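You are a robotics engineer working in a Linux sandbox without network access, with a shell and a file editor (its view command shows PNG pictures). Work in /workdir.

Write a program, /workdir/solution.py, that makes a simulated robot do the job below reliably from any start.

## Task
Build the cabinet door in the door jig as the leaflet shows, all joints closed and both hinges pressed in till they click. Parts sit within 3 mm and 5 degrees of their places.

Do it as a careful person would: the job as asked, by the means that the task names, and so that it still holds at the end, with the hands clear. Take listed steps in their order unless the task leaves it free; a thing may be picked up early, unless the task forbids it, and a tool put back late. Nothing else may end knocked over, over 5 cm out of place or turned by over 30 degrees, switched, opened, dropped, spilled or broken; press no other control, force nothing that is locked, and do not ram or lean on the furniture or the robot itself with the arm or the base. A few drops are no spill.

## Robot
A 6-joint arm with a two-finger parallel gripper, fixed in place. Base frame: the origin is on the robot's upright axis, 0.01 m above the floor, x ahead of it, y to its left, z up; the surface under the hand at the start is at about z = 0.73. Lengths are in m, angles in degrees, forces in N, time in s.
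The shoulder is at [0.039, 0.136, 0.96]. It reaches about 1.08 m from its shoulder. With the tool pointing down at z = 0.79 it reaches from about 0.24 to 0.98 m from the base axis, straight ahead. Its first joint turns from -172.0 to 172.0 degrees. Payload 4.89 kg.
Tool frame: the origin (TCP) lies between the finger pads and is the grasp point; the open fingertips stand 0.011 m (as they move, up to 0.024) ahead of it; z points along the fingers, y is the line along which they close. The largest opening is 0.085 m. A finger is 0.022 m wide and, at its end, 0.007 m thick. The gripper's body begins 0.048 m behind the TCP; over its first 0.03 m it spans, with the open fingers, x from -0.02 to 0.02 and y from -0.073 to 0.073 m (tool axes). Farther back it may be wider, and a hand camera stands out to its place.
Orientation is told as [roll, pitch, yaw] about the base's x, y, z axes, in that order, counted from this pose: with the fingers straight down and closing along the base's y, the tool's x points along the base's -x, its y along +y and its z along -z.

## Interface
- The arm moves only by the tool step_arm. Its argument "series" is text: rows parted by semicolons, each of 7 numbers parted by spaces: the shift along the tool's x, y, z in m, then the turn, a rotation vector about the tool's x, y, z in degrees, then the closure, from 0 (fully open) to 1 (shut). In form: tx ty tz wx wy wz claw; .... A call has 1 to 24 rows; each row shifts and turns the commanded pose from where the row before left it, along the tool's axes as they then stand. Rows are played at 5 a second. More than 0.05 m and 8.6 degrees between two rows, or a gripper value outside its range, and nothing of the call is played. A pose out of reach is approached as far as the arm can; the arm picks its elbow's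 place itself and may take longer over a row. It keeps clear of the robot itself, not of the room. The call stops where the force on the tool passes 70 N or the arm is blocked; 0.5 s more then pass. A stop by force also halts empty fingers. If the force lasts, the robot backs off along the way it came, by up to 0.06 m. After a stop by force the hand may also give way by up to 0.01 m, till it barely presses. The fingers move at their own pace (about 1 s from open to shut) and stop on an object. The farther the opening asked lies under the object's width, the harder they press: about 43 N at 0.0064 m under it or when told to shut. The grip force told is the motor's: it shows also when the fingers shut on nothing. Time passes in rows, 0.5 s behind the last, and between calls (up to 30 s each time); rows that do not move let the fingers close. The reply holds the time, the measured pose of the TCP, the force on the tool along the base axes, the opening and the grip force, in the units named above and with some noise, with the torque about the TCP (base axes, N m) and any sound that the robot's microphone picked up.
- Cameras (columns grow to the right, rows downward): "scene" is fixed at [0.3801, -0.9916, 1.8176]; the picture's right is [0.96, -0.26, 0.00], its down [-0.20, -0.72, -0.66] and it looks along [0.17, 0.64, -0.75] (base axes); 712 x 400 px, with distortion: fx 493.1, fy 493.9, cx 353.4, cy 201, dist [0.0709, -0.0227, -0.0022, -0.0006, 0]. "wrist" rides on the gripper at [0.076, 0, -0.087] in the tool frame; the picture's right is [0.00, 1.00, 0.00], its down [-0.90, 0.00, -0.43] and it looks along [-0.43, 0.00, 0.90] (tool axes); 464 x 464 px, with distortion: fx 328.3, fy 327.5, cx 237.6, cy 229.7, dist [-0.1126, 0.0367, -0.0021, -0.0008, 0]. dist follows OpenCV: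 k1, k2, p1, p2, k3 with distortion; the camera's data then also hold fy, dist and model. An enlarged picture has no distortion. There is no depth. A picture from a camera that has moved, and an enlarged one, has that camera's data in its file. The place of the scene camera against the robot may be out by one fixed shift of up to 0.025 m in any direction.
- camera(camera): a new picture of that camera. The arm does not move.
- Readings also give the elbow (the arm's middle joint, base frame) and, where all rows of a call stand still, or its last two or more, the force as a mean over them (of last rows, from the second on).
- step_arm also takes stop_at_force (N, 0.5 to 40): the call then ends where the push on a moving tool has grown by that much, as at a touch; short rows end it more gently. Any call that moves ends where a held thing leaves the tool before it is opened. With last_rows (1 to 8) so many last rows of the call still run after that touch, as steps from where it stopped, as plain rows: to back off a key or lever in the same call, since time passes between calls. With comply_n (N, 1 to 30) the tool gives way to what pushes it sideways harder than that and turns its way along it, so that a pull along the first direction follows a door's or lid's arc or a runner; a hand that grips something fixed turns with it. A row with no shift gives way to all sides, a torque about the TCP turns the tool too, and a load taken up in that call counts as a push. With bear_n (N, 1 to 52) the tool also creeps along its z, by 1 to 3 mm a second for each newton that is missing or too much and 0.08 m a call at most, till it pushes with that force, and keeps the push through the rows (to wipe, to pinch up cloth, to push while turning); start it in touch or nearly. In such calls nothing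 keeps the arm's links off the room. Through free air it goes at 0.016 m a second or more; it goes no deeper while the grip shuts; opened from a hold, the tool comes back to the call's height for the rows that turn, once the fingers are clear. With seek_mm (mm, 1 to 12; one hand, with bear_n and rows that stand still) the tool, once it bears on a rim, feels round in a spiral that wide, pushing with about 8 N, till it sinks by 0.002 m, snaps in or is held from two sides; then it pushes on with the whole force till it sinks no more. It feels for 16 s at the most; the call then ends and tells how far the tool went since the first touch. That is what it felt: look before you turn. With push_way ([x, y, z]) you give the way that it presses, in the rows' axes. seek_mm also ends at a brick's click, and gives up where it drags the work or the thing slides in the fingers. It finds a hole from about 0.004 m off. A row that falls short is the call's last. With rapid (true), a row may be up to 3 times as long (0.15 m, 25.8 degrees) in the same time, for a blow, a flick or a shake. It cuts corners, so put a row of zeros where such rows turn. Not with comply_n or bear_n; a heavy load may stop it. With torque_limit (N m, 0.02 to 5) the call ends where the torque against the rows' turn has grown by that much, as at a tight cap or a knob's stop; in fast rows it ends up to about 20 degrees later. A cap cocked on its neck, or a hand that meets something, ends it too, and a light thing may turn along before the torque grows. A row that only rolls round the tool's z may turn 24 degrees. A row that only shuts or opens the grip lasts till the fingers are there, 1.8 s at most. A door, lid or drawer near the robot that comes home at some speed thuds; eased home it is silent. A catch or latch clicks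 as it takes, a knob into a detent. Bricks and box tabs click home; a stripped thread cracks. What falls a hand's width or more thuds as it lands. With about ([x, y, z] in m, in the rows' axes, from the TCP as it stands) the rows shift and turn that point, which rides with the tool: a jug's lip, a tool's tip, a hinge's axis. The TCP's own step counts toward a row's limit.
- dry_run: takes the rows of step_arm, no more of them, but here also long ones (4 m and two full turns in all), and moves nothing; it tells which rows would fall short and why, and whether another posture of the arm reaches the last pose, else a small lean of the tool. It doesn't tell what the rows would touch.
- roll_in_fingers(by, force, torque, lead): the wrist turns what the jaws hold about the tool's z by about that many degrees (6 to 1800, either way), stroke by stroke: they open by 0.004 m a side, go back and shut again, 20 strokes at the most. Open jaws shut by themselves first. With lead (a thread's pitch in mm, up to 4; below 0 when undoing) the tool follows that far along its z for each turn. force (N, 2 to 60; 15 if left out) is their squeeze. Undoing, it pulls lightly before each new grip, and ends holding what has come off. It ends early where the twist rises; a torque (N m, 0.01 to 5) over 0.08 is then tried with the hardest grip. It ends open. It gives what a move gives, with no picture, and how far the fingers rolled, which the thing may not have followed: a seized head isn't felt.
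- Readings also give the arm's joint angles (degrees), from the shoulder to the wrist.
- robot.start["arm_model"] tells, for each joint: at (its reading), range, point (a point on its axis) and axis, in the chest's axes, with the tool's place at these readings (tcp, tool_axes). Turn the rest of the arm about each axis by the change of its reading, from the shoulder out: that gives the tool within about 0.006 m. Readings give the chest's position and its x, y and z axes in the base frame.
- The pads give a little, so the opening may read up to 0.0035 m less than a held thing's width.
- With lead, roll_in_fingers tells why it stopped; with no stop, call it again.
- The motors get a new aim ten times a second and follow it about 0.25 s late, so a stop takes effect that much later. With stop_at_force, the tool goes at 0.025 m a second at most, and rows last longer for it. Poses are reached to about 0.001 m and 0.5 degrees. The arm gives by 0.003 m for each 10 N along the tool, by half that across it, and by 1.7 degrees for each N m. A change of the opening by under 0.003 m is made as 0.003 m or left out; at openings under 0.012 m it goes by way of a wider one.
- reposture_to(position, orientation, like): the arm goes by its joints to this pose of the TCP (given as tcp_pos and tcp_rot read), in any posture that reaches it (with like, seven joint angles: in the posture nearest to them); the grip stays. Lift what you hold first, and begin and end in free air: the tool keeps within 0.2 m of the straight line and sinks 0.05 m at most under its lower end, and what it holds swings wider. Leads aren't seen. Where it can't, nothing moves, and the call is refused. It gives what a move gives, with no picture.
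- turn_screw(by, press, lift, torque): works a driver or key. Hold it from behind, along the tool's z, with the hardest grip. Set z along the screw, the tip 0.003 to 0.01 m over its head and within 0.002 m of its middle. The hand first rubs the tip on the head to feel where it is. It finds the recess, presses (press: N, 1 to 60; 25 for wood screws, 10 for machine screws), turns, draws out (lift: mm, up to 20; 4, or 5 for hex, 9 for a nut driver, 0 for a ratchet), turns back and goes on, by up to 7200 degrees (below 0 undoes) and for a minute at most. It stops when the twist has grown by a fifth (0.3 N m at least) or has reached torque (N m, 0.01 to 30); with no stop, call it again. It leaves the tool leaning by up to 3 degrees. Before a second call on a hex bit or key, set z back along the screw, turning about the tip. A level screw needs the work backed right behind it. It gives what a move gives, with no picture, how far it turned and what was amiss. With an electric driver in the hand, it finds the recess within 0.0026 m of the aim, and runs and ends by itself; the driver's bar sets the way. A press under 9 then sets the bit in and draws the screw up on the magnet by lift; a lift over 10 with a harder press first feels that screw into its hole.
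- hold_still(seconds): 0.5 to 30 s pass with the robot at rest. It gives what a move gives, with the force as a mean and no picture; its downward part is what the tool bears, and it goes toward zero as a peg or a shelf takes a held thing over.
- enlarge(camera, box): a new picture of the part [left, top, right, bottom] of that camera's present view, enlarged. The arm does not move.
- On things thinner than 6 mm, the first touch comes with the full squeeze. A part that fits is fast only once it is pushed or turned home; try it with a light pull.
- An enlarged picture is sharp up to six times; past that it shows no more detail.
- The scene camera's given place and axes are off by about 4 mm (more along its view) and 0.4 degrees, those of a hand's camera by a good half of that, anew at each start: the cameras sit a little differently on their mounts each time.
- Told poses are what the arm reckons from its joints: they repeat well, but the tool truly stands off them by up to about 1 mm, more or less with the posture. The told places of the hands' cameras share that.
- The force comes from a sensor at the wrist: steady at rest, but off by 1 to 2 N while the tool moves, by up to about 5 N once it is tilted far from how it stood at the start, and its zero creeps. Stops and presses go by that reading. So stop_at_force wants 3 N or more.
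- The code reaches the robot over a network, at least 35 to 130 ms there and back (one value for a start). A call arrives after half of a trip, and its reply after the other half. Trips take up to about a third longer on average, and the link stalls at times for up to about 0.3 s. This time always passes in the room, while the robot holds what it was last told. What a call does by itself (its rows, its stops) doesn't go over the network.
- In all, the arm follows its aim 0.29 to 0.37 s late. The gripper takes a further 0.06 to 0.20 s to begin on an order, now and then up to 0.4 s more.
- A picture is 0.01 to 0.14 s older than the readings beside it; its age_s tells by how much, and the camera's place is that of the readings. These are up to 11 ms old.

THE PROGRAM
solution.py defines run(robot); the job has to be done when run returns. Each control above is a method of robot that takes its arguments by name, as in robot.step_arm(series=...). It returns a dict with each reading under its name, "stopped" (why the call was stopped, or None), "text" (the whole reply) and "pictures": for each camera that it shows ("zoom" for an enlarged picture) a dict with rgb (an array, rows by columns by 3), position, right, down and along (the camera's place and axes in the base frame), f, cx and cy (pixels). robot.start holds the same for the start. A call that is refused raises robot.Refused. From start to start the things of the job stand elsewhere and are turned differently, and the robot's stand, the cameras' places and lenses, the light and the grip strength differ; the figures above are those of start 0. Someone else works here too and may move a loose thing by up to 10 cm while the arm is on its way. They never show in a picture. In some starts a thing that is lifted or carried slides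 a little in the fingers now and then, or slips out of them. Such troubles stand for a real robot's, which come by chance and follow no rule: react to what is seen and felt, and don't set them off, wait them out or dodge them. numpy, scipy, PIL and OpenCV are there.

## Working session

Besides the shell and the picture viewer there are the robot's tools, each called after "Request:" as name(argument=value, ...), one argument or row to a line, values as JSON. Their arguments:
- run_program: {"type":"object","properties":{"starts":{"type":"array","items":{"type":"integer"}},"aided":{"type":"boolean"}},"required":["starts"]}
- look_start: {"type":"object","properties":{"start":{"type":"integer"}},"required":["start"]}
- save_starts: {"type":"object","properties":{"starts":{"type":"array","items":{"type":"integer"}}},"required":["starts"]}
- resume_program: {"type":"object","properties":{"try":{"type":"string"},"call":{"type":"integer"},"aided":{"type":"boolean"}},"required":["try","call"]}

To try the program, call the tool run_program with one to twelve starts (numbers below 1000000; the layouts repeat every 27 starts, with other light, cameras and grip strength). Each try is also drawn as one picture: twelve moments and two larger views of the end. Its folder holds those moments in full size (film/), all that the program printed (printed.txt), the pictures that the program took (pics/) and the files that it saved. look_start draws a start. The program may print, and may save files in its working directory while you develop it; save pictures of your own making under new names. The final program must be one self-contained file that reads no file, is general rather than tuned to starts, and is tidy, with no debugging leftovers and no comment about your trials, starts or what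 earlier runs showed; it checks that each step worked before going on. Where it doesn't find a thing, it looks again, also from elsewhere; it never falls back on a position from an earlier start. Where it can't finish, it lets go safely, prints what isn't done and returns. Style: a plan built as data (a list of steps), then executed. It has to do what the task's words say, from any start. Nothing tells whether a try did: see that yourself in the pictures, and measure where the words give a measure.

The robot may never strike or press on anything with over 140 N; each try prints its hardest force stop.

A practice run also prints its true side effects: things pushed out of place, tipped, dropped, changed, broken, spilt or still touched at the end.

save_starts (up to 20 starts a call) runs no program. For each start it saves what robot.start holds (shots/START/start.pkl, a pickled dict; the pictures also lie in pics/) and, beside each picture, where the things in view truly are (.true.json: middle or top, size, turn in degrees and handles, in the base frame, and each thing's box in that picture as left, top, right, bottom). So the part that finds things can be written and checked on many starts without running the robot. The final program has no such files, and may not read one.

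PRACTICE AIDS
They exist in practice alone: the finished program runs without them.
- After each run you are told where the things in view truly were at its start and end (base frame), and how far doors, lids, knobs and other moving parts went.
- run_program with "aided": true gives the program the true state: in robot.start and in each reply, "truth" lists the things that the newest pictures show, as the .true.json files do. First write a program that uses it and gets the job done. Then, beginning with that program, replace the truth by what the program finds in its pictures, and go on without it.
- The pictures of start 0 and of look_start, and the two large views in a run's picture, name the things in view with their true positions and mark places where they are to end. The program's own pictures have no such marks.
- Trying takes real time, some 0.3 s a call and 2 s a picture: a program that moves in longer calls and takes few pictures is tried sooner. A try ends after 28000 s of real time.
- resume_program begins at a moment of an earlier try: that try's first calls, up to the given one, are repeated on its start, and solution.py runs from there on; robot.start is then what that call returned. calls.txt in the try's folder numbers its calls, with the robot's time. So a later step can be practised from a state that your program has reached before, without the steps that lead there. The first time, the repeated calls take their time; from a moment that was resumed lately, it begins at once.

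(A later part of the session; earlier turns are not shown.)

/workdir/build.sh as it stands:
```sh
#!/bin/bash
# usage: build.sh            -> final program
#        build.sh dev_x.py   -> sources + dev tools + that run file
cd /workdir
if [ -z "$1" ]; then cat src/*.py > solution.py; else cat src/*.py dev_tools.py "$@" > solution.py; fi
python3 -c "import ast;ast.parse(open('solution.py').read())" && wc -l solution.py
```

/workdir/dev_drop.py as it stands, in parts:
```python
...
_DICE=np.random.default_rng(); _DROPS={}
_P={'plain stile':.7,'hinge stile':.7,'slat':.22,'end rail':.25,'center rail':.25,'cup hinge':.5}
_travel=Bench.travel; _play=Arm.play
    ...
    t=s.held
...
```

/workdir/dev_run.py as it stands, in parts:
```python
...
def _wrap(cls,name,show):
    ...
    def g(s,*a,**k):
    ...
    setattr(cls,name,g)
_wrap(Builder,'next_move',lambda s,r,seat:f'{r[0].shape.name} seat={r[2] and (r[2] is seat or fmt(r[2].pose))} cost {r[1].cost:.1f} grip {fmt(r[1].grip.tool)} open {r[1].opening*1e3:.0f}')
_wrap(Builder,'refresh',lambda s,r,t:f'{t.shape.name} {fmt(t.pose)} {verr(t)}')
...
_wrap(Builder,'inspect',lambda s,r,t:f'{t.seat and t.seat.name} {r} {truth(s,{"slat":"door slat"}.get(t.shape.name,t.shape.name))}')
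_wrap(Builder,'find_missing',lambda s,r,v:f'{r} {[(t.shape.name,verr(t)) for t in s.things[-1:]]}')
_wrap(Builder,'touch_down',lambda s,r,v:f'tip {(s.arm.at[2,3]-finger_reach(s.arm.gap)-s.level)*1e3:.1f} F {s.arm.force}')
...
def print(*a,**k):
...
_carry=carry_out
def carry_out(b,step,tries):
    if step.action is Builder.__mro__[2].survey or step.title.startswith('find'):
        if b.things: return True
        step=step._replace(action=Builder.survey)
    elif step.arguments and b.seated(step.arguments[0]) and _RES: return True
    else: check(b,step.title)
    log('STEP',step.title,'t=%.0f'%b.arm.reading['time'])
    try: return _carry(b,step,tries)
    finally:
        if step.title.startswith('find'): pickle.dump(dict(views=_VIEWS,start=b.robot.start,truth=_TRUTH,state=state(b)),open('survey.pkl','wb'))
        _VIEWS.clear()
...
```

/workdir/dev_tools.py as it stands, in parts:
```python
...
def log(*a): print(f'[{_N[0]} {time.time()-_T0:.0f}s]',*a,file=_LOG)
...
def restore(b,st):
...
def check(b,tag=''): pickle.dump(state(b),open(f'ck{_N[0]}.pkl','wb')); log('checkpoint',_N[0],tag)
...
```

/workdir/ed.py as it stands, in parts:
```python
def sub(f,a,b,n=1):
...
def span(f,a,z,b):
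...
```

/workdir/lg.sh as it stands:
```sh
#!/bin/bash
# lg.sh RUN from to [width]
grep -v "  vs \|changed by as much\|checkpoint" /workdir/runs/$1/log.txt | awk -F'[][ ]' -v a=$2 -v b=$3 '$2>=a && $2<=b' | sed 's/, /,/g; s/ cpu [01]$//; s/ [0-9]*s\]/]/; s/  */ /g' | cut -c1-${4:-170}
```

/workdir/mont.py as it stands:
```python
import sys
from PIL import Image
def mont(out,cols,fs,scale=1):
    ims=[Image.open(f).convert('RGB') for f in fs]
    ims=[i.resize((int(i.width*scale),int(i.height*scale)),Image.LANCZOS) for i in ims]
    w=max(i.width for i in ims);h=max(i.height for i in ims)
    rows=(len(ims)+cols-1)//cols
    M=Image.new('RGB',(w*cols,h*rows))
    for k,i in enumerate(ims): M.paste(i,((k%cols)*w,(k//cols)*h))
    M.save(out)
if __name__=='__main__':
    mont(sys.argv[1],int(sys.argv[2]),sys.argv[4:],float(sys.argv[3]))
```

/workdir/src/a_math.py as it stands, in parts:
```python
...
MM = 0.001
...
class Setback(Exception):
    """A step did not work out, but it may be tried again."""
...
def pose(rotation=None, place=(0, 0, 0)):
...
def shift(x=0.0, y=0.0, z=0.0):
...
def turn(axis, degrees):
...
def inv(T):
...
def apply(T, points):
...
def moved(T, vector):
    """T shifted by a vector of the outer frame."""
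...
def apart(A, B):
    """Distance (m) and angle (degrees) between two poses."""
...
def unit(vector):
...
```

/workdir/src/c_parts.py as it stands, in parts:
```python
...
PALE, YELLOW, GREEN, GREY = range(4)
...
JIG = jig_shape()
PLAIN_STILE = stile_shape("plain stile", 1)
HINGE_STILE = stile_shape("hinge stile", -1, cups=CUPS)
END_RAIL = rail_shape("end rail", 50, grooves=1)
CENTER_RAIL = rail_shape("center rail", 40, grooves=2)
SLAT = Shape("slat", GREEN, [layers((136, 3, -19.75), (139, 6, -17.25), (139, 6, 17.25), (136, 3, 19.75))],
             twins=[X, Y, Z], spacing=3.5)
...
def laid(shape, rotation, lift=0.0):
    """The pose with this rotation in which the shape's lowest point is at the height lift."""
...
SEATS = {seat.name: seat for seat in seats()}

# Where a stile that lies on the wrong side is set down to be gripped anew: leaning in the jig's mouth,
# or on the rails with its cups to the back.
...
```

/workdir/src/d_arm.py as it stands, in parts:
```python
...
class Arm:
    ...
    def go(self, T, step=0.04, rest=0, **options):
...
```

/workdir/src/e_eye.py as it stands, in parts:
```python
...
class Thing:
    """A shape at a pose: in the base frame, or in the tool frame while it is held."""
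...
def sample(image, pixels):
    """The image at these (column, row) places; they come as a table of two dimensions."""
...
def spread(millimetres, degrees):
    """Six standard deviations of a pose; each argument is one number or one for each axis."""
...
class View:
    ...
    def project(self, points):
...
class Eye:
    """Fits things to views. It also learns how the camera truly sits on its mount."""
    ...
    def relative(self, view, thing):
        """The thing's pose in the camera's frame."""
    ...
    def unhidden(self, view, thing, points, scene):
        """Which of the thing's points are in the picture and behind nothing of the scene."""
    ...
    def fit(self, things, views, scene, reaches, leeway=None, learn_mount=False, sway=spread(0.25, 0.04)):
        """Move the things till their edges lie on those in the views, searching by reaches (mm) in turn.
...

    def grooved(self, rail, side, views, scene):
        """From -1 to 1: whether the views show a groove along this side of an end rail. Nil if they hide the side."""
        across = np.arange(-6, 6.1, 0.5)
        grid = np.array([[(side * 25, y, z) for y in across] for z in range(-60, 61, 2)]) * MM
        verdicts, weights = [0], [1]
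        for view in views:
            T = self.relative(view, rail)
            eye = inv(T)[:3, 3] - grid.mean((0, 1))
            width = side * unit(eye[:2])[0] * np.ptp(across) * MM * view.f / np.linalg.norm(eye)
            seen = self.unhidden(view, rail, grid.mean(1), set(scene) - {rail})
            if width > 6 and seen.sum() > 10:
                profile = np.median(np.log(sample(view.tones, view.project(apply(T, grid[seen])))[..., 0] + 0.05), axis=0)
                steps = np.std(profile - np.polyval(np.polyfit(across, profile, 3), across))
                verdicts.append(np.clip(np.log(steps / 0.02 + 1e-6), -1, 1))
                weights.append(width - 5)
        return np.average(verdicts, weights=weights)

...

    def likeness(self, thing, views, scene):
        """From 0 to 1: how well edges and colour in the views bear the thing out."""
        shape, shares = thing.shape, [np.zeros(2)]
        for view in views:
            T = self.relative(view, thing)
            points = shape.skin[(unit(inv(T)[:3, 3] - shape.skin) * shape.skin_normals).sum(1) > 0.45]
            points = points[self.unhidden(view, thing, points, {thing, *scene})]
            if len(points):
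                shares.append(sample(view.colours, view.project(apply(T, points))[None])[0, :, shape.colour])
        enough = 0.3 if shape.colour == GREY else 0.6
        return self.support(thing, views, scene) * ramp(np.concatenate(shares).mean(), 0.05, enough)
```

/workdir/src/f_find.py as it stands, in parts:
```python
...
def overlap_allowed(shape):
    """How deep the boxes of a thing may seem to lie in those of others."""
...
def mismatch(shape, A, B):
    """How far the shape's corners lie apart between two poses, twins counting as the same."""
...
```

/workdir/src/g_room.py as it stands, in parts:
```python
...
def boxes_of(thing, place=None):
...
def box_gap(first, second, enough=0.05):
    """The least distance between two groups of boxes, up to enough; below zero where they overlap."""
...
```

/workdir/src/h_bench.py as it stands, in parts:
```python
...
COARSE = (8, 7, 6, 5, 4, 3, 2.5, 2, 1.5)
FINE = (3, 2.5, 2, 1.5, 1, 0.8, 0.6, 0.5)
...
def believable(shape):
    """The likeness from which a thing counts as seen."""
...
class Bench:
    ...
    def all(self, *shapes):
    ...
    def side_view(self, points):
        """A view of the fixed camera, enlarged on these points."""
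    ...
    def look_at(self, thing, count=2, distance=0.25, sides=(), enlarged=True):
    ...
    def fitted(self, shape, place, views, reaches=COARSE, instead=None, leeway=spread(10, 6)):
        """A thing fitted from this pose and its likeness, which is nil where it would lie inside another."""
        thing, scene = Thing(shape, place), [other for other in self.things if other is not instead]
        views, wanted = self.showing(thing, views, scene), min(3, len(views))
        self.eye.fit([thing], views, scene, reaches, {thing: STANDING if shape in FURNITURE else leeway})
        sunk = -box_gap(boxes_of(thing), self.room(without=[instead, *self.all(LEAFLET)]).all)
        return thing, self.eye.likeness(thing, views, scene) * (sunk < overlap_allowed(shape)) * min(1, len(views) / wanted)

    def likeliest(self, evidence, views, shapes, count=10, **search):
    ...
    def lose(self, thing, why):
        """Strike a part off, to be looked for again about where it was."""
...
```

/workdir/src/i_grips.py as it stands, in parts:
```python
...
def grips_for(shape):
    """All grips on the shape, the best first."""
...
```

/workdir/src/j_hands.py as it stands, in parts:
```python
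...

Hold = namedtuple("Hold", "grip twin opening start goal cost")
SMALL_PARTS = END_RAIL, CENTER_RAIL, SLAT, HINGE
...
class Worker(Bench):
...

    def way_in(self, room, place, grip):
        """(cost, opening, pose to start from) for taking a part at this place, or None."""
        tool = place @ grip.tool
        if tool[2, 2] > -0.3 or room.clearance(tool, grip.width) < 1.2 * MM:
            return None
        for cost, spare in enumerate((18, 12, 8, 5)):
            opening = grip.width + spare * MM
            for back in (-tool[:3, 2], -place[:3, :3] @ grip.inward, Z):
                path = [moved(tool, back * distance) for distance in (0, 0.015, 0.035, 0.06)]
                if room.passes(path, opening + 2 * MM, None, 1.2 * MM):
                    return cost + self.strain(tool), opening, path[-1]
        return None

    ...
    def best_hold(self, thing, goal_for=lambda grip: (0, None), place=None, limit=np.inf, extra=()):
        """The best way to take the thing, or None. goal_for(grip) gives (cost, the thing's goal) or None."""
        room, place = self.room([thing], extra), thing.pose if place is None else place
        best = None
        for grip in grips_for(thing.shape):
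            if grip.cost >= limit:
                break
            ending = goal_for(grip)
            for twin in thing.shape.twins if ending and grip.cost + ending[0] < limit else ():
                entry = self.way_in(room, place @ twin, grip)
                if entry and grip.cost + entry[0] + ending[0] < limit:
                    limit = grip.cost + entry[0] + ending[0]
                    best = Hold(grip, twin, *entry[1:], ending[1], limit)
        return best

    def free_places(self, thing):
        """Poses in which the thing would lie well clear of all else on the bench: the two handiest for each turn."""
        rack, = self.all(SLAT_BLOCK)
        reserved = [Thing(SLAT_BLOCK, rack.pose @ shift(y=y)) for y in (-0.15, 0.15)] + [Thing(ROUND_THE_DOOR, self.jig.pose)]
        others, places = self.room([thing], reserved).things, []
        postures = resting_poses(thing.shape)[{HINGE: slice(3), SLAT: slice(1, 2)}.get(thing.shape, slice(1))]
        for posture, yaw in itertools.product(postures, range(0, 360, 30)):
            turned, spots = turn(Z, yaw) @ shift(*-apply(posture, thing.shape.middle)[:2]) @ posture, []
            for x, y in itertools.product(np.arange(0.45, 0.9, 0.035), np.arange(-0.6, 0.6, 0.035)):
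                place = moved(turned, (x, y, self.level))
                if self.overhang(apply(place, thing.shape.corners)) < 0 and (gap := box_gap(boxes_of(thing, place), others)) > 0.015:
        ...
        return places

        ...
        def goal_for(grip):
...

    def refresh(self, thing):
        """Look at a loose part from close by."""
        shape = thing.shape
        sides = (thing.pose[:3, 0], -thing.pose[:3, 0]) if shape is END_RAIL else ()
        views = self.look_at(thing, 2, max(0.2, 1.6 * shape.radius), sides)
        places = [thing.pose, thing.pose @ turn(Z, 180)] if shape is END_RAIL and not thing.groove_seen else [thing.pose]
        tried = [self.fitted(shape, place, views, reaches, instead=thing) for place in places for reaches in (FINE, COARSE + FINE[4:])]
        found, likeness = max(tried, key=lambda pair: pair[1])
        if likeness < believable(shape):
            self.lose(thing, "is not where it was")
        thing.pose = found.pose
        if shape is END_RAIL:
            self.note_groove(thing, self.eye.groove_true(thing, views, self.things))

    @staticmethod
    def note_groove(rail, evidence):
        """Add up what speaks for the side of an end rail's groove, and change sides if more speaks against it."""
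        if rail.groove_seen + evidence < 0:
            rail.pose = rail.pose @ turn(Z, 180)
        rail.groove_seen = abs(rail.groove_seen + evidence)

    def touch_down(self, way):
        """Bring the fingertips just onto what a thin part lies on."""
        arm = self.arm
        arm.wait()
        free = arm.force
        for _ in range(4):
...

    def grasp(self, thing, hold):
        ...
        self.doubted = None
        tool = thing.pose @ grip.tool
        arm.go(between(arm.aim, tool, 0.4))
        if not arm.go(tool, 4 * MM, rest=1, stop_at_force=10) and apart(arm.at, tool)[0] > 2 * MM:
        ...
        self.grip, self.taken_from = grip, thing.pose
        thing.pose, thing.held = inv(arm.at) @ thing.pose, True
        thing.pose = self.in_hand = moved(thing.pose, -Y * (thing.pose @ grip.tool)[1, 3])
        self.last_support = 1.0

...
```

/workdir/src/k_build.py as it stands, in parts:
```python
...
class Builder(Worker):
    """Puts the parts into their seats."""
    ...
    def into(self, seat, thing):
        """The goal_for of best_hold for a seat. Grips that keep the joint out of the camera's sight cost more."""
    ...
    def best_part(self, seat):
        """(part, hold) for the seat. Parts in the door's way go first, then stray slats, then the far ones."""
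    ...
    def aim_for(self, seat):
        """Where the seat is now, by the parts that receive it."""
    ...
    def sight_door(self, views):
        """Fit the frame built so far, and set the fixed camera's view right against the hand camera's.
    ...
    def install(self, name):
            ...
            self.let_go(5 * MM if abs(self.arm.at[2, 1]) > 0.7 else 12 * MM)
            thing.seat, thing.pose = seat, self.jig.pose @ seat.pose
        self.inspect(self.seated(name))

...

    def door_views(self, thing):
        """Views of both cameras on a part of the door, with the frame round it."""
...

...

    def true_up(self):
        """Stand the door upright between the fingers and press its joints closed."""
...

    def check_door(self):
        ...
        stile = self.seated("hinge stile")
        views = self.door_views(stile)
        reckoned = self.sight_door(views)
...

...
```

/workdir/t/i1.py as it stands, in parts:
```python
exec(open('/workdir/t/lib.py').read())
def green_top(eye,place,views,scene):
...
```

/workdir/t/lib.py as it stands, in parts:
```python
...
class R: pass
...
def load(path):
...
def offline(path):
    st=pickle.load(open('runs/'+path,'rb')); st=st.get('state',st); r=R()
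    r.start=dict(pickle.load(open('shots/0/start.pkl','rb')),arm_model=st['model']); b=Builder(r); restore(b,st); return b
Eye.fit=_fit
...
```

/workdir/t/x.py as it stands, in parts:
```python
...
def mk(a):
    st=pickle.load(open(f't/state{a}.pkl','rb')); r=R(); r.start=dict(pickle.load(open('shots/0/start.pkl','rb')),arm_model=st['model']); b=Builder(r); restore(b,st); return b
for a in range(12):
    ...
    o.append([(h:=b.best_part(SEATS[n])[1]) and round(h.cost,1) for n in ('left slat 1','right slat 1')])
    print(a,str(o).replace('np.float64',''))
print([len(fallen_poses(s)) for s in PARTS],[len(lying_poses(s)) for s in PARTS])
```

```bash
cd /workdir && cat > /tmp/e.py <<'EOF'
from ed import *
span('c','# Where a stile that lies on the wrong side',None,'''# Where a stile that lies on the wrong side is set down to be gripped anew: leaning on the jig's front,
# or on the rails with its cups to the back.
HEEL = shift(0, 9.5 * MM, -25 * MM)
DETOURS = {PLAIN_STILE: [SEATS["plain stile"]._replace(pose=shift(y=-42.3 * MM) @ turn(X, -30) @ inv(HEEL), stroke=4)],
           HINGE_STILE: [SEATS["hinge stile"]._replace(pose=SEATS["hinge stile"].pose @ turn(Z, 180))]}
# How closing fingers may rock a leaning part about its foot.
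ROCKING = {PLAIN_STILE: [heel @ turn(X, 16) @ inv(heel) for heel in (HEEL, turn(Z, 180) @ HEEL)]}
# For parts that look nearly the same from both edges: the turn that brings X onto the grooved edge.
GROOVES = {END_RAIL: np.eye(4), PLAIN_STILE: turn(Y, -90), HINGE_STILE: turn(Y, 90)}


''')
# groove test for stiles too
span('e','    def grooved(self, rail','    def likeness(','''    def grooved(self, board, side, views, scene):
        """From -1 to 1: whether the views show a groove along this edge of a board. Nil if they hide the edge."""
        across, frame = np.arange(-6, 6.1, 0.5), GROOVES[board.shape]
        run = np.linspace(-0.6, 0.6, 61) * board.shape.radius / MM
        grid = np.array([[(side * 25, y, z) for y in across] for z in run]) * MM
        verdicts, weights = [0], [1]
        for view in views:
            T = self.relative(view, board) @ frame
            eye = inv(T)[:3, 3] - grid.mean((0, 1))
            width = side * unit(eye[:2])[0] * np.ptp(across) * MM * view.f / np.linalg.norm(eye)
            seen = self.unhidden(view, board, apply(frame, grid.mean(1)), set(scene) - {board})
            if width > 6 and seen.sum() > 10:
                profile = np.median(np.log(sample(view.tones, view.project(apply(T, grid[seen])))[..., 0] + 0.05), axis=0)
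                steps = np.std(profile - np.polyval(np.polyfit(across, profile, 3), across))
                verdicts.append(np.clip(np.log(steps / 0.02 + 1e-6), -1, 1))
                weights.append(width - 5)
        return np.average(verdicts, weights=weights)

    def groove_true(self, board, views, scene):
        """Above zero where the views show a board's groove on the edge where it is taken to be."""
        return self.grooved(board, 1, views, scene) - self.grooved(board, -1, views, scene)

    def topmost(self, slat, views, scene):
        """From -1 to 1: how much greener an upright slat's upper part is than the air above it."""
        def green(view, y, heights):
            points = np.array([(x, y, z) for x in range(-54, 55, 6) for z in heights]) * MM
            points = points[self.unhidden(view, slat, points, scene)]
            pixels = view.project(apply(self.relative(view, slat), points))
            return sample(view.colours, pixels[None])[..., GREEN].mean() if len(points) > 5 else np.nan

        steps = np.array([green(view, -3, (5, 9, 13, 16.5)) - green(view, 3, (23, 25, 27, 30)) for view in views])
        return np.nansum(steps) / max(1, np.isfinite(steps).sum())

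''')
span('j','    def refresh(self, thing):','    def touch_down','''    def refresh(self, thing):
        """Look at a loose part from close by."""
        shape, face_up = thing.shape, thing.pose[2, 1]
        two_ways = {END_RAIL: True, PLAIN_STILE: abs(face_up) > 0.7, HINGE_STILE: face_up > 0.7}.get(shape)
        sides = [side * (thing.pose @ GROOVES[shape])[:3, 0] for side in (1, -1) if two_ways]
        views = self.look_at(thing, 2, max(0.2, 1.6 * shape.radius), sides)
        places = [thing.pose, thing.pose @ turn(Y, 180)] if two_ways and not thing.groove_seen else [thing.pose]
        tried = [self.fitted(shape, place, views, reaches, instead=thing) for place in places for reaches in (FINE, COARSE + FINE[4:])]
        found, likeness = max(tried, key=lambda pair: pair[1])
        if likeness < believable(shape):
            self.lose(thing, "is not where it was")
        thing.pose = found.pose
        if two_ways:
            if shape is not END_RAIL:
                views = self.look_at(thing, 2, 0.17, sides, enlarged=False)
            self.note_groove(thing, self.eye.groove_true(thing, views, self.things))

    @staticmethod
    def note_groove(board, evidence):
        """Add up what speaks for the side of a board's groove, and change sides if more speaks against it."""
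        if board.groove_seen + evidence < 0:
            board.pose = board.pose @ turn(Y, 180)
        board.groove_seen = abs(board.groove_seen + evidence)

''')
sub('j','Hold = namedtuple("Hold", "grip twin opening start goal cost")','Hold = namedtuple("Hold", "grip twin rock opening start goal cost")')
sub('j','''    def way_in(self, room, place, grip):''','''    def way_in(self, room, place, grip, wider=0.0):''')
sub('j','''            opening = grip.width + spare * MM
''','''            opening = grip.width + spare * MM + wider
''')
span('j','''        best = None
        for grip in grips_for''','    def free_places','''        best, rocks = None, [(np.eye(4), 0)] + [(rock, 1) for rock in ROCKING.get(thing.shape, ())]
        for grip in grips_for(thing.shape):
            if grip.cost >= limit:
                break
            ending = goal_for(grip)
            for twin, (rock, rocked) in itertools.product(thing.shape.twins, rocks) if ending else ():
                cost, gripped = grip.cost + ending[0] + 2 * rocked, place @ twin @ rock
                if cost >= limit or rocked and (grip.width > 0.03 or gripped[2, 2] < max(0.9, place[2, 2])):
                    continue
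                entry = self.way_in(room, gripped, grip, 0.024 * rocked)
                if entry and cost + entry[0] < limit:
                    limit = cost + entry[0]
                    best = Hold(grip, twin, rock, *entry[1:], ending[1], limit)
        return best

''')
sub('j','''        tool = thing.pose @ grip.tool
        arm.go(between''','''        tool = thing.pose @ hold.rock @ grip.tool
        arm.go(between''')
sub('j','''        thing.pose, thing.held = inv(arm.at) @ thing.pose, True
''','''        thing.pose, thing.held = inv(arm.at) @ thing.pose @ hold.rock, True
''')
sub('k','''            thing.seat, thing.pose = seat, self.jig.pose @ seat.pose
        self.inspect''','''            thing.pose = self.jig.pose @ target.pose
            if target is not seat:
                raise Setback(f"the {name} was set down to be gripped anew")
            thing.seat = seat
        self.inspect''')
span('k','    def door_views(self, thing):','    def true_up','''    def door_views(self, thing, seat, side=-Y):
        """Views of both cameras on a part of the door, with the frame round it."""
        views = self.look_at(thing, 1, max(0.22, 1.6 * thing.shape.radius), [self.jig.pose[:3, :3] @ side])
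        joints = apply(self.jig.pose, np.array(list(seat.joints.values())) * MM)
        return views + [self.side_view(np.vstack([thing.corners, joints]))]

    def sight_joined(self, thing, seat, side):
        """Whether the part is seen in its seat; and if not, where it is seen on its way there, or None."""
        views, scene = self.door_views(thing, seat, side), [other for other in self.things if other is not thing]
        home, way = self.sight_door(views) @ self.aim_for(seat), self.jig.pose[:3, :3] @ seat.way
        trials = [Thing(thing.shape, moved(home, -short * MM * way)) for short in np.arange(0, seat.stroke + 4, 4)]
        if thing.shape is SLAT:
            judge, least, lead = self.eye.topmost, 0.45, 0.3
        else:
            judge, least, lead = self.eye.joint_support, 0.53, 0.1
            for trial in trials:
                self.eye.fit([trial], views, scene, FINE, {trial: spread(1.5, 1)})
        merits = {trial: judge(trial, views, scene) for trial in trials}
        at_home = max([merits[trial] for trial in trials if mismatch(thing.shape, trial.pose, home) < 3.5 * MM], default=0)
        best = max(trials, key=merits.get)
        return at_home > max(least, merits[best] - lead), best.pose if merits[best] > least else None

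    def inspect(self, thing):
        """See that the part sits in its seat. One that stands short of it counts as loose again."""
        seat, thing.seat, self.target, places = thing.seat, None, None, []
        for side in (-Y, X - Y, -X - Y):
            at_home, place = self.sight_joined(thing, seat, unit(side))
            if at_home:
                thing.seat = seat
                return
            places += [] if place is None else [place]
        if not places:
            self.lose(thing, "is not in its seat")
        thing.pose = places[0]
        raise Setback(f"the {seat.name} has to be set in anew")

''')
sub('k','views = self.door_views(stile)','views = self.door_views(stile, stile.seat)')
# duplicates
sub('h','''        return thing, self.eye.likeness(thing, views, scene) * (sunk < overlap_allowed(shape)) * min(1, len(views) / wanted)
''','''        doubled = any(other.shape is shape and mismatch(shape, other.pose, thing.pose) < 5 * MM for other in scene)
        if doubled or sunk > overlap_allowed(shape):
            return thing, 0.0
        return thing, self.eye.likeness(thing, views, scene) * min(1, len(views) / wanted)
''')
EOF
PYTHONPATH=. python3 /tmp/e.py && cat > t/x3.py <<'EOF'
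exec(open('/workdir/t/lib.py').read())
def mk(a):
    st=pickle.load(open(f't/state{a}.pkl','rb')); r=R(); r.start=dict(pickle.load(open('shots/0/start.pkl','rb')),arm_model=st['model']); b=Builder(r); restore(b,st); return b
for a in range(12):
  o=[]
  for roll in (90,-90):
    b=mk(a); t,=b.all(PLAIN_STILE); 
    sgn=np.sign(t.pose[:3,1]@b.jig.pose[:3,1])
    t.pose=laid(PLAIN_STILE,t.pose@turn(X,roll*sgn),b.level)
    b.things=[x for x in b.things if x.shape not in (END_RAIL,CENTER_RAIL)]
    o.append([(h:=b.best_part(s)[1]) and round(h.cost,1) for s in [SEATS['plain stile']]+DETOURS[PLAIN_STILE]])
  h=b.best_hold(t); gaps=[round(box_gap(boxes_of(t),boxes_of(x))*1e3) for x in b.all(JIG,HINGE_STILE)]
  t.pose=b.jig.pose@DETOURS[PLAIN_STILE][0].pose; h2=b.best_part(SEATS['plain stile'])[1]
  print(a,str(o).replace('np.float64',''),h and round(h.cost,1),gaps,[sum(b.into(s,t)(g) is not None for g in grips_for(PLAIN_STILE) if g.width>.03) for s in DETOURS[PLAIN_STILE]],h2 and (round(h2.cost,1),apart(h2.rock,np.eye(4))[1].round()),(inv(b.jig.pose)@b.all(HINGE_STILE)[0].pose)[:2,3])
EOF
python3 t/x3.py
```

```text
0 [[None, None], [None, None]] None [1, 2] [6] (np.float64(0.0), np.float64(0.0)) [-0.038 -0.175]
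1 [[None, (0.0)], [None, (0.0)]] 0.0 [50, 41] [30] (np.float64(0.0), np.float64(0.0)) [-0.031 -0.223]
2 [[None, (0.0)], [None, (0.0)]] 0.0 [49, 30] [30] (np.float64(0.0), np.float64(0.0)) [-0.03  -0.208]
3 [[None, None], [None, None]] None [8, 50] [30] (np.float64(0.0), np.float64(0.0)) [-0.071 -0.204]
4 [[None, (0.0)], [None, (0.0)]] 0.0 [36, -2] [30] (np.float64(0.0), np.float64(0.0)) [ 0.042 -0.207]
5 [[None, (2.2)], [None, (2.2)]] 2.2 [28, -6] [30] (np.float64(0.0), np.float64(0.0)) [ 0.041 -0.185]
6 [[None, (2.0)], [None, (1.2)]] 1.0 [35, 4] [12] (np.float64(0.0), np.float64(0.0)) [-0.05  -0.179]
7 [[None, (1.2)], [None, (1.2)]] 1.2 [50, 0] [30] (np.float64(0.0), np.float64(0.0)) [ 0.014 -0.212]
8 [[None, (0.0)], [None, (0.0)]] 0.0 [20, 35] [30] (np.float64(2.0), np.float64(16.0)) [ 0.025 -0.206]
9 [[None, (0.0)], [None, (0.0)]] 0.0 [48, 35] [30] (np.float64(0.0), np.float64(0.0)) [-0.051 -0.21 ]
10 [[None, (0.0)], [None, (0.0)]] 0.0 [35, 35] [30] (np.float64(0.0), np.float64(0.0)) [ 0.   -0.19]
11 [[None, (3.0)], [None, (3.0)]] 3.0 [12, 42] [30] (np.float64(0.0), np.float64(0.0)) [ 0.004 -0.195]
```

```bash
cd /workdir && cat > /tmp/e.py <<'EOF'
from ed import *
sub('dev_run.py',"_wrap(Builder,'find_missing'","""_JS=[]
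for _n in ('joint_support','topmost'):
    def _g(s,*a,_f=getattr(Eye,_n)): _JS.append(_f(s,*a)); return _JS[-1]
    setattr(Eye,_n,_g)
_sj=Builder.sight_joined
def sj(s,t,seat,side):
    _JS.clear(); r=_sj(s,t,seat,side); log('  joined',seat.name,r[0],'home %.2f else %.2f'%(_JS[0],max(_JS[2:]))); return r
Builder.sight_joined=sj
_gt=Eye.groove_true
def gt(s,t,*a):
    r=_gt(s,t,*a); log('  groove',t.shape.name,'%.2f'%r); return r
Eye.groove_true=gt
_wrap(Builder,'find_missing'""")
sub('dev_run.py',"open {r[1].opening*1e3:.0f}","open {r[1].opening*1e3:.0f} rock {apart(r[1].rock,np.eye(4))[1]:.0f}")
sub('dev_run.py',"def carry_out(b,step,tries):","""_rec=Builder.recover
def rec(s):
    check(s,'recover'); _rec(s); check(s,'recovered')
Builder.recover=rec
def carry_out(b,step,tries):""")
sub('dev_drop.py',"'slat':.22,'end rail':.25,'center rail':.25,'cup hinge':.5","'slat':.15,'end rail':.2,'center rail':.2,'cup hinge':.4")
EOF
PYTHONPATH=. python3 /tmp/e.py && ./build.sh dev_run.py dev_drop.py && mkdir -p bak/028 && cp src/* bak/028/ && rm -rf runs/01[1-9]_* runs/02[0-3]_*
```

```text
2317 solution.py
```

Request:
run_program(
  starts=[12,13,14,15,16,28],
  aided=true,
)

```text
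start 12: the program ran to its end; ended at 1193 s after 717 calls; force stops 0; side effects: none; picture: runs/028_start12/film.png
truly, at the start (base frame, m): plain stile middle [0.674, -0.113, 0.757], turned 80.0 degrees; end rail middle [0.884, 0.274, 0.749], turned -113.0 degrees; end rail middle [0.909, -0.036, 0.742], turned -169.0 degrees; center rail middle [0.771, 0.329, 0.742], turned -54.0 degrees; door slat middle [0.681, -0.447, 0.762], turned -99.0 degrees; door slat middle [0.716, -0.454, 0.762], turned -99.0 degrees; door slat middle [0.751, -0.461, 0.762], turned -99.0 degrees; door slat middle [0.787, -0.465, 0.762], turned -99.0 degrees; door slat middle [0.822, -0.474, 0.762], turned -99.0 degrees; door slat middle [0.859, -0.475, 0.762], turned -99.0 degrees; door slat middle [0.894, -0.484, 0.762], turned -99.0 degrees; door slat middle [0.929, -0.492, 0.762], turned -99.0 degrees; hinge stile middle [0.564, 0.182, 0.742], turned 94.0 degrees; cup hinge middle [0.949, 0.211, 0.77], turned 83.0 degrees; cup hinge middle [0.744, 0.401, 0.742], turned -92.0 degrees
truly, at the end (base frame, m): plain stile middle [0.799, -0.138, 0.769], turned 92.0 degrees; end rail middle [0.792, 0.032, 0.866], turned -88.0 degrees; end rail middle [0.805, -0.307, 0.866], turned 92.0 degrees; center rail middle [0.799, -0.138, 0.866], turned 92.0 degrees; door slat middle [0.802, -0.22, 0.885], turned 92.0 degrees; door slat middle [0.802, -0.221, 0.846], turned 92.0 degrees; door slat middle [0.802, -0.221, 0.806], turned 92.0 degrees; door slat middle [0.796, -0.055, 0.925], turned 92.0 degrees; door slat middle [0.843, -0.396, 0.735], turned 167.0 degrees; door slat middle [0.796, -0.056, 0.885], turned 92.0 degrees; door slat middle [0.796,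 -0.056, 0.846], turned 92.0 degrees; door slat middle [0.796, -0.056, 0.806], turned 92.0 degrees; hinge stile middle [0.564, 0.182, 0.742], turned 94.0 degrees; cup hinge middle [0.95, 0.211, 0.77], turned 85.0 degrees; cup hinge middle [0.744, 0.401, 0.742], turned -92.0 degrees
[430] fit the left slat 4: the slat slipped out of the fingers
[448] fit the left slat 4: the slat is not where it was
[617] fit the right slat 4: the slat cannot be gripped as it lies
[628] fit the right slat 4: the slat cannot be gripped as it lies
[639] fit the right slat 4: the slat cannot be gripped as it lies
[650] fit the right slat 4: the slat cannot be gripped as it lies
[661] fit the right slat 4: the slat cannot be gripped as it lies
[672] fit the right slat 4: the slat cannot be gripped as it lies
[683] fit the right slat 4: the slat cannot be gripped as it lies
[694] fit the right slat 4: the slat cannot be gripped as it lies
[705] fit the right slat 4: the slat cannot be gripped as it lies
[716] fit the right slat 4: the slat cannot be gripped as it lies
[717] Not done: fit the right slat 4; fit the hinge stile; fit the left hinge; fit the right hinge; check the door; take the hand away

start 13: the program ran to its end; ended at 1317 s after 872 calls; force stops 0; side effects: none; picture: runs/028_start13/film.png
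truly, at the start (base frame, m): plain stile middle [0.736, 0.018, 0.764], turned -88.0 degrees; end rail middle [0.934, 0.195, 0.755], turned 151.0 degrees; end rail middle [0.94, 0.088, 0.754], turned -23.0 degrees; center rail middle [0.7, 0.419, 0.748], turned 97.0 degrees; door slat middle [0.721, -0.425, 0.769], turned -63.0 degrees; door slat middle [0.754, -0.41, 0.769], turned -63.0 degrees; door slat middle [0.786, -0.395, 0.769], turned -63.0 degrees; door slat middle [0.817, -0.376, 0.769], turned -63.0 degrees; door slat middle [0.851, -0.363, 0.769], turned -63.0 degrees; door slat middle [0.881, -0.343, 0.769], turned -63.0 degrees; door slat middle [0.914, -0.329, 0.769], turned -63.0 degrees; door slat middle [0.947, -0.314, 0.769], turned -63.0 degrees; hinge stile middle [0.644, 0.187, 0.748], turned -97.0 degrees; cup hinge middle [0.845, 0.564, 0.749], turned 145.0 degrees; cup hinge middle [0.734, 0.508, 0.749], turned 60.0 degrees
truly, at the end (base frame, m): plain stile middle [0.844, 0.017, 0.776], turned -88.0 degrees; end rail middle [0.838, 0.186, 0.873], turned -88.0 degrees; end rail middle [0.85, -0.154, 0.873], turned 92.0 degrees; center rail middle [0.844, 0.016, 0.873], turned -88.0 degrees; door slat middle [0.847, -0.066, 0.931], turned 92.0 degrees; door slat middle [0.847, -0.067, 0.892], turned 92.0 degrees; door slat middle [0.847, -0.065, 0.852], turned 92.0 degrees; door slat middle [0.847, -0.066, 0.813], turned 92.0 degrees; door slat middle [0.841, 0.098, 0.931], turned 92.0 degrees; door slat middle [0.841, 0.099, 0.892], turned 92.0 degrees; door slat middle [0.841, 0.099, 0.852], turned 92.0 degrees; door slat middle [0.841, 0.099, 0.813], turned 92.0 degrees; hinge stile middle [0.843, 0.016, 0.97], turned -88.0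 degrees; cup hinge middle [0.811, -0.09, 0.973], turned -88.0 degrees; cup hinge middle [0.804, 0.12, 0.973], turned -88.0 degrees
[119] fit the plain stile: the plain stile slipped out of the fingers
[450] fit the left slat 3: the slat slipped out of the fingers
[872] The door is built.

start 14: the program ran to its end; ended at 570 s after 366 calls; force stops 0; side effects: cd slat is still touched; picture: runs/028_start14/film.png
truly, at the start (base frame, m): plain stile middle [0.933, 0.068, 0.762], turned -85.0 degrees; end rail middle [0.802, -0.126, 0.758], turned -73.0 degrees; end rail middle [0.62, 0.103, 0.746], turned 0.0 degrees; center rail middle [0.709, 0.342, 0.746], turned 124.0 degrees; door slat middle [0.708, -0.549, 0.767], turned -66.0 degrees; door slat middle [0.741, -0.535, 0.767], turned -66.0 degrees; door slat middle [0.774, -0.522, 0.767], turned -66.0 degrees; door slat middle [0.806, -0.505, 0.767], turned -66.0 degrees; door slat middle [0.841, -0.494, 0.767], turned -66.0 degrees; door slat middle [0.872, -0.475, 0.767], turned -66.0 degrees; door slat middle [0.906, -0.464, 0.767], turned -66.0 degrees; door slat middle [0.94, -0.451, 0.767], turned -66.0 degrees; hinge stile middle [0.649, -0.199, 0.746], turned -81.0 degrees; cup hinge middle [0.82, 0.428, 0.747], turned -8.0 degrees; cup hinge middle [0.627, 0.363, 0.747], turned -54.0 degrees
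truly, at the end (base frame, m): plain stile middle [0.842, -0.125, 0.774], turned 95.0 degrees; end rail middle [0.828, 0.045, 0.871], turned -85.0 degrees; end rail middle [0.857, -0.294, 0.871], turned 95.0 degrees; center rail middle [0.842, -0.125, 0.871], turned -86.0 degrees; door slat middle [0.571, -0.607, 0.767], turned -66.0 degrees; door slat middle [0.605, -0.595, 0.767], turned -66.0 degrees; door slat middle [0.638, -0.581, 0.767], turned -66.0 degrees; door slat middle [0.671, -0.565, 0.767], turned -66.0 degrees; door slat middle [0.705, -0.553, 0.767], turned -66.0 degrees; door slat middle [0.736, -0.534, 0.767], turned -66.0 degrees; door slat middle [0.77, -0.523, 0.767], turned -66.0 degrees; door slat middle [0.835, -0.044, 0.811], turned -85.0 degrees; hinge stile middle [0.649, -0.199, 0.746], turned -81.0 degrees; cup hinge middle [0.82, 0.428, 0.747], turned -8.0 degrees; cup hinge middle [0.627, 0.363, 0.747], turned -54.0 degrees; slat block middle [0.687, -0.559, 0.748], turned -66.0 degrees
[74] fit the plain stile: the end rail slipped out of the fingers
[228] fit the right rail: the end rail is not where it was
[366] ERR  for length in gone], stop_at_force=force)
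           ~~~~~~~~~^^^^^^^^^^^^^^^^^^^^^^^^^^^^^^^^^^^^^^^^^^^^^^^^^^^^^^^^^^^^^^^^^^^^^^^^^^^^^^
  File "solution.py", line 508, in play
    poses = list(poses) + [poses[-1]] * rest
                           ~~~~~^^^^
IndexError: list index out of range

start 15: the program ran to its end; ended at 1363 s after 845 calls; force stops 0; side effects: none; picture: runs/028_start15/film.png
truly, at the start (base frame, m): plain stile middle [0.694, -0.087, 0.758], turned -85.0 degrees; end rail middle [0.885, 0.208, 0.742], turned -164.0 degrees; end rail middle [0.893, -0.101, 0.749], turned 122.0 degrees; center rail middle [0.751, 0.315, 0.742], turned 80.0 degrees; door slat middle [0.557, -0.454, 0.763], turned -87.0 degrees; door slat middle [0.593, -0.454, 0.763], turned -87.0 degrees; door slat middle [0.629, -0.453, 0.763], turned -87.0 degrees; door slat middle [0.665, -0.449, 0.763], turned -87.0 degrees; door slat middle [0.701, -0.45, 0.763], turned -87.0 degrees; door slat middle [0.737, -0.444, 0.763], turned -87.0 degrees; door slat middle [0.773, -0.445, 0.763], turned -87.0 degrees; door slat middle [0.809, -0.445, 0.763], turned -87.0 degrees; hinge stile middle [0.583, -0.095, 0.742], turned -98.0 degrees; cup hinge middle [0.851, 0.367, 0.743], turned 150.0 degrees; cup hinge middle [0.602, 0.376, 0.743], turned 165.0 degrees; rail block middle [0.723, 0.228, 0.749], turned -100.0 degrees
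truly, at the end (base frame, m): plain stile middle [0.779, -0.129, 0.77], turned 86.0 degrees; end rail middle [0.767, -0.298, 0.867], turned 86.0 degrees; end rail middle [0.791, 0.041, 0.867], turned -94.0 degrees; center rail middle [0.779, -0.128, 0.867], turned -94.0 degrees; door slat middle [0.774, -0.211, 0.925], turned -94.0 degrees; door slat middle [0.774, -0.211, 0.886], turned -94.0 degrees; door slat middle [0.773, -0.21, 0.846], turned -94.0 degrees; door slat middle [0.773, -0.211, 0.807], turned 86.0 degrees; door slat middle [0.785, -0.046, 0.925], turned -94.0 degrees; door slat middle [0.785, -0.046, 0.886], turned -94.0 degrees; door slat middle [0.785, -0.046, 0.846], turned -94.0 degrees; door slat middle [0.785, -0.046, 0.807], turned 86.0 degrees; hinge stile middle [0.986, -0.07, 0.758], turned -91.0 degrees; cup hinge middle [0.851, 0.367, 0.743], turned 150.0 degrees; cup hinge middle [0.602, 0.376, 0.743], turned 165.0 degrees
[74] fit the plain stile: the end rail slipped out of the fingers
[120] fit the plain stile: the plain stile slipped out of the fingers
[175] fit the plain stile: the plain stile was set down to be gripped anew
[519] fit the right slat 1: the slat slipped out of the fingers
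[661] fit the right slat 4: the slat slipped out of the fingers
[730] fit the hinge stile: the hinge stile slipped out of the fingers
[754] fit the hinge stile: the hinge stile slipped out of the fingers
[766] fit the hinge stile: the hinge stile is not in its seat
[778] fit the hinge stile: the hinge stile cannot be gripped as it lies
[789] fit the hinge stile: the hinge stile cannot be gripped as it lies
[800] fit the hinge stile: the hinge stile cannot be gripped as it lies
[811] fit the hinge stile: the hinge stile cannot be gripped as it lies
[822] fit the hinge stile: the hinge stile cannot be gripped as it lies
[833] fit the hinge stile: the hinge stile cannot be gripped as it lies
[844] fit the hinge stile: the hinge stile cannot be gripped as it lies
[845] Not done: fit the hinge stile; fit the left hinge; fit the right hinge; check the door; take the hand away

start 16: the program ran to its end; ended at 634 s after 217 calls; force stops 0; side effects: none; picture: runs/028_start16/film.png
truly, at the start (base frame, m): plain stile middle [0.633, -0.045, 0.756], turned 94.0 degrees; end rail middle [0.802, 0.39, 0.74], turned 85.0 degrees; end rail middle [0.527, 0.292, 0.74], turned 141.0 degrees; center rail middle [0.743, 0.003, 0.752], turned 97.0 degrees; door slat middle [0.665, -0.367, 0.76], turned -82.0 degrees; door slat middle [0.7, -0.363, 0.76], turned -82.0 degrees; door slat middle [0.736, -0.359, 0.76], turned -82.0 degrees; door slat middle [0.772, -0.352, 0.76], turned -82.0 degrees; door slat middle [0.808, -0.35, 0.76], turned -82.0 degrees; door slat middle [0.843, -0.341, 0.76], turned -82.0 degrees; door slat middle [0.879, -0.34, 0.76], turned -82.0 degrees; door slat middle [0.915, -0.336, 0.76], turned -82.0 degrees; hinge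 stile middle [0.553, -0.019, 0.74], turned -93.0 degrees; cup hinge middle [0.833, 0.2, 0.741], turned -25.0 degrees; cup hinge middle [0.916, 0.296, 0.741], turned 88.0 degrees
truly, at the end (base frame, m): plain stile middle [0.656, -0.036, 0.772], turned 23.0 degrees; end rail middle [0.802, 0.39, 0.74], turned 85.0 degrees; end rail middle [0.527, 0.292, 0.74], turned 141.0 degrees; center rail middle [0.695, 0.521, 0.74], turned 90.0 degrees; door slat middle [0.665, -0.367, 0.76], turned -82.0 degrees; door slat middle [0.7, -0.363, 0.76], turned -82.0 degrees; door slat middle [0.736, -0.359, 0.76], turned -82.0 degrees; door slat middle [0.772, -0.352, 0.76], turned -82.0 degrees; door slat middle [0.808, -0.35, 0.76], turned -82.0 degrees; door slat middle [0.843, -0.341, 0.76], turned -82.0 degrees; door slat middle [0.879, -0.34, 0.76], turned -82.0 degrees; door slat middle [0.915, -0.336, 0.76], turned -82.0 degrees; hinge stile middle [0.553, -0.019, 0.74], turned -93.0 degrees; cup hinge middle [0.589, 0.451, 0.741], turned 179.0 degrees; cup hinge middle [0.916, 0.296, 0.741], turned 88.0 degrees
[115] fit the plain stile: the plain stile slipped out of the fingers
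[128] fit the plain stile: the plain stile cannot be gripped as it lies
[139] fit the plain stile: the plain stile cannot be gripped as it lies
[150] fit the plain stile: the plain stile cannot be gripped as it lies
[161] fit the plain stile: the plain stile cannot be gripped as it lies
[172] fit the plain stile: the plain stile cannot be gripped as it lies
[183] fit the plain stile: the plain stile cannot be gripped as it lies
[194] fit the plain stile: the plain stile cannot be gripped as it lies
[205] fit the plain stile: the plain stile cannot be gripped as it lies
[216] fit the plain stile: the plain stile cannot be gripped as it lies
[217] Not done: fit the plain stile; fit the center rail; fit the left rail; fit the right rail; fit the left slat 1; fit the left slat 2; fit the left slat 3; fit the left slat 4; fit the right slat 1; fit the right slat 2; fit the right slat 3; fit the right slat 4; fit the hinge stile; fit the left hinge; fit the right hinge; check the door; take the hand away

start 28: the program ran to its end; ended at 1762 s after 1645 calls; force stops 0; side effects: none; picture: runs/028_start28/film.png
truly, at the start (base frame, m): plain stile middle [0.644, -0.046, 0.759], turned -84.0 degrees; end rail middle [0.513, 0.39, 0.743], turned 9.0 degrees; end rail middle [0.832, -0.046, 0.752], turned 133.0 degrees; center rail middle [0.684, -0.033, 0.743], turned -175.0 degrees; door slat middle [0.595, -0.364, 0.764], turned -90.0 degrees; door slat middle [0.631, -0.365, 0.764], turned -90.0 degrees; door slat middle [0.667, -0.366, 0.764], turned -90.0 degrees; door slat middle [0.703, -0.364, 0.764], turned -90.0 degrees; door slat middle [0.739, -0.367, 0.764], turned -90.0 degrees; door slat middle [0.775, -0.363, 0.764],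 turned -90.0 degrees; door slat middle [0.811, -0.366, 0.764], turned -90.0 degrees; door slat middle [0.847, -0.368, 0.764], turned -90.0 degrees; hinge stile middle [0.531, -0.039, 0.743], turned -85.0 degrees; cup hinge middle [0.517, 0.285, 0.744], turned -105.0 degrees; cup hinge middle [0.812, 0.358, 0.744], turned 32.0 degrees; rail block middle [0.668, 0.23, 0.75], turned -90.0 degrees
truly, at the end (base frame, m): plain stile middle [0.665, -0.024, 0.762], turned -87.0 degrees; end rail middle [0.513, 0.39, 0.743], turned 9.0 degrees; end rail middle [0.625, 0.415, 0.743], turned 0.0 degrees; center rail middle [0.667, -0.032, 0.743], turned -180.0 degrees; door slat middle [0.595, -0.364, 0.764], turned -90.0 degrees; door slat middle [0.631, -0.365, 0.764], turned -90.0 degrees; door slat middle [0.667, -0.366, 0.764], turned -90.0 degrees; door slat middle [0.703, -0.364, 0.764], turned -90.0 degrees; door slat middle [0.739, -0.367, 0.764], turned -90.0 degrees; door slat middle [0.775, -0.363, 0.764], turned -90.0 degrees; door slat middle [0.811, -0.366, 0.764], turned -90.0 degrees; door slat middle [0.847, -0.368, 0.764], turned -90.0 degrees; hinge stile middle [0.531, -0.039, 0.743], turned -85.0 degrees; cup hinge middle [0.517, 0.285, 0.744], turned -105.0 degrees; cup hinge middle [0.812, 0.358, 0.744], turned 32.0 degrees
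[95] fit the plain stile: the plain stile slipped out of the fingers
[128] fit the plain stile: the plain stile slipped out of the fingers
[319] fit the plain stile: the plain stile would not go in
[494] fit the plain stile: the plain stile would not go in
[664] fit the plain stile: the plain stile would not go in
[844] fit the plain stile: the plain stile would not go in
[1046] fit the plain stile: the plain stile would not go in
[1226] fit the plain stile: the plain stile would not go in
[1439] fit the plain stile: the plain stile would not go in
[1644] fit the plain stile: the plain stile would not go in
[1645] Not done: fit the plain stile; fit the center rail; fit the left rail; fit the right rail; fit the left slat 1; fit the left slat 2; fit the left slat 3; fit the left slat 4; fit the right slat 1; fit the right slat 2; fit the right slat 3; fit the right slat 4; fit the hinge stile; fit the left hinge; fit the right hinge; check the door; take the hand away
```

```bash
cd /workdir; ./lg.sh 028_start14 325 370 200; python3 pc.py 028_start14 4 0.6 345-366
```

```text
[329] take gap 6.0/6.0
[337] door [-0.0,0.0,-0.4] [-0.03,0.05,0.0] side [-0.2 0.2 -0.2] [[0.4,0.3,-0.1],[0.4,0.4,-0.1],[-0.4,0.5,0.1],[-0.4,-0.2,0.1]]
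[337] held slat [0.1,-0.6,-0.8] [-1.16,-0.16,0.03] 0.62/0.80 err [-0.5,0.1,-0.3] 
[345] door [0.0,-0.3,-0.3] [-0.02,-0.02,-0.03] side [-0.2 0.2 0. ] [[1.8,0.3,-0.0],[0.3,0.3,0.0],[-0.5,0.5,0.2],[0.1,-0.1,-0.1]]
[345] held slat [0.1,-0.0,-0.2] [0.02,-0.16,0.0] 0.66/0.81 err [-1.1,0.1,-0.8] 
[345] line_up goal [-0.0,0.3,-0.2] [-0.02,-0.02,-0.14] at [0.2,0.6,179.1] [-0.14,0.16,0.05] cpu 2
[347] feed True [835.2,-43.2,890.3] [121.3,132.37,1.69] F [0. 0. 1.] T [0. 0.06 0.03]
[348] lower True [-82.0,0.8,113.3] [-0.14,0.16,0.05] [-0.0,-0.0,1.0] cpu 2
[355] door [-0.1,0.7,-0.4] [-0.04,-0.01,0.03] side [-0.3 -0. 0.1] [[-0.3,-0.0,0.1],[0.4,0.4,-0.2],[-0.4,0.4,-0.2],[0.1,-0.2,0.0]]
[355] joined left slat 1 True home 1.00 else 0.89
[355] true door slat [-81.3,0.6,62.7] -85.0 0
[355] inspect left slat 1 None None
[355] STEP fit the left slat 2 t=551
[361] refresh slat [571.2,-606.5,766.8] [-98.14,-150.74,-0.31] [0.2,0.5,-0.2]
[366] Traceback (most recent call last):
[366] PRINT ERR for length in gone],stop_at_force=force)
[345, 353, 354, 355, 357, 358, 360, 361, 363] 180 180
```

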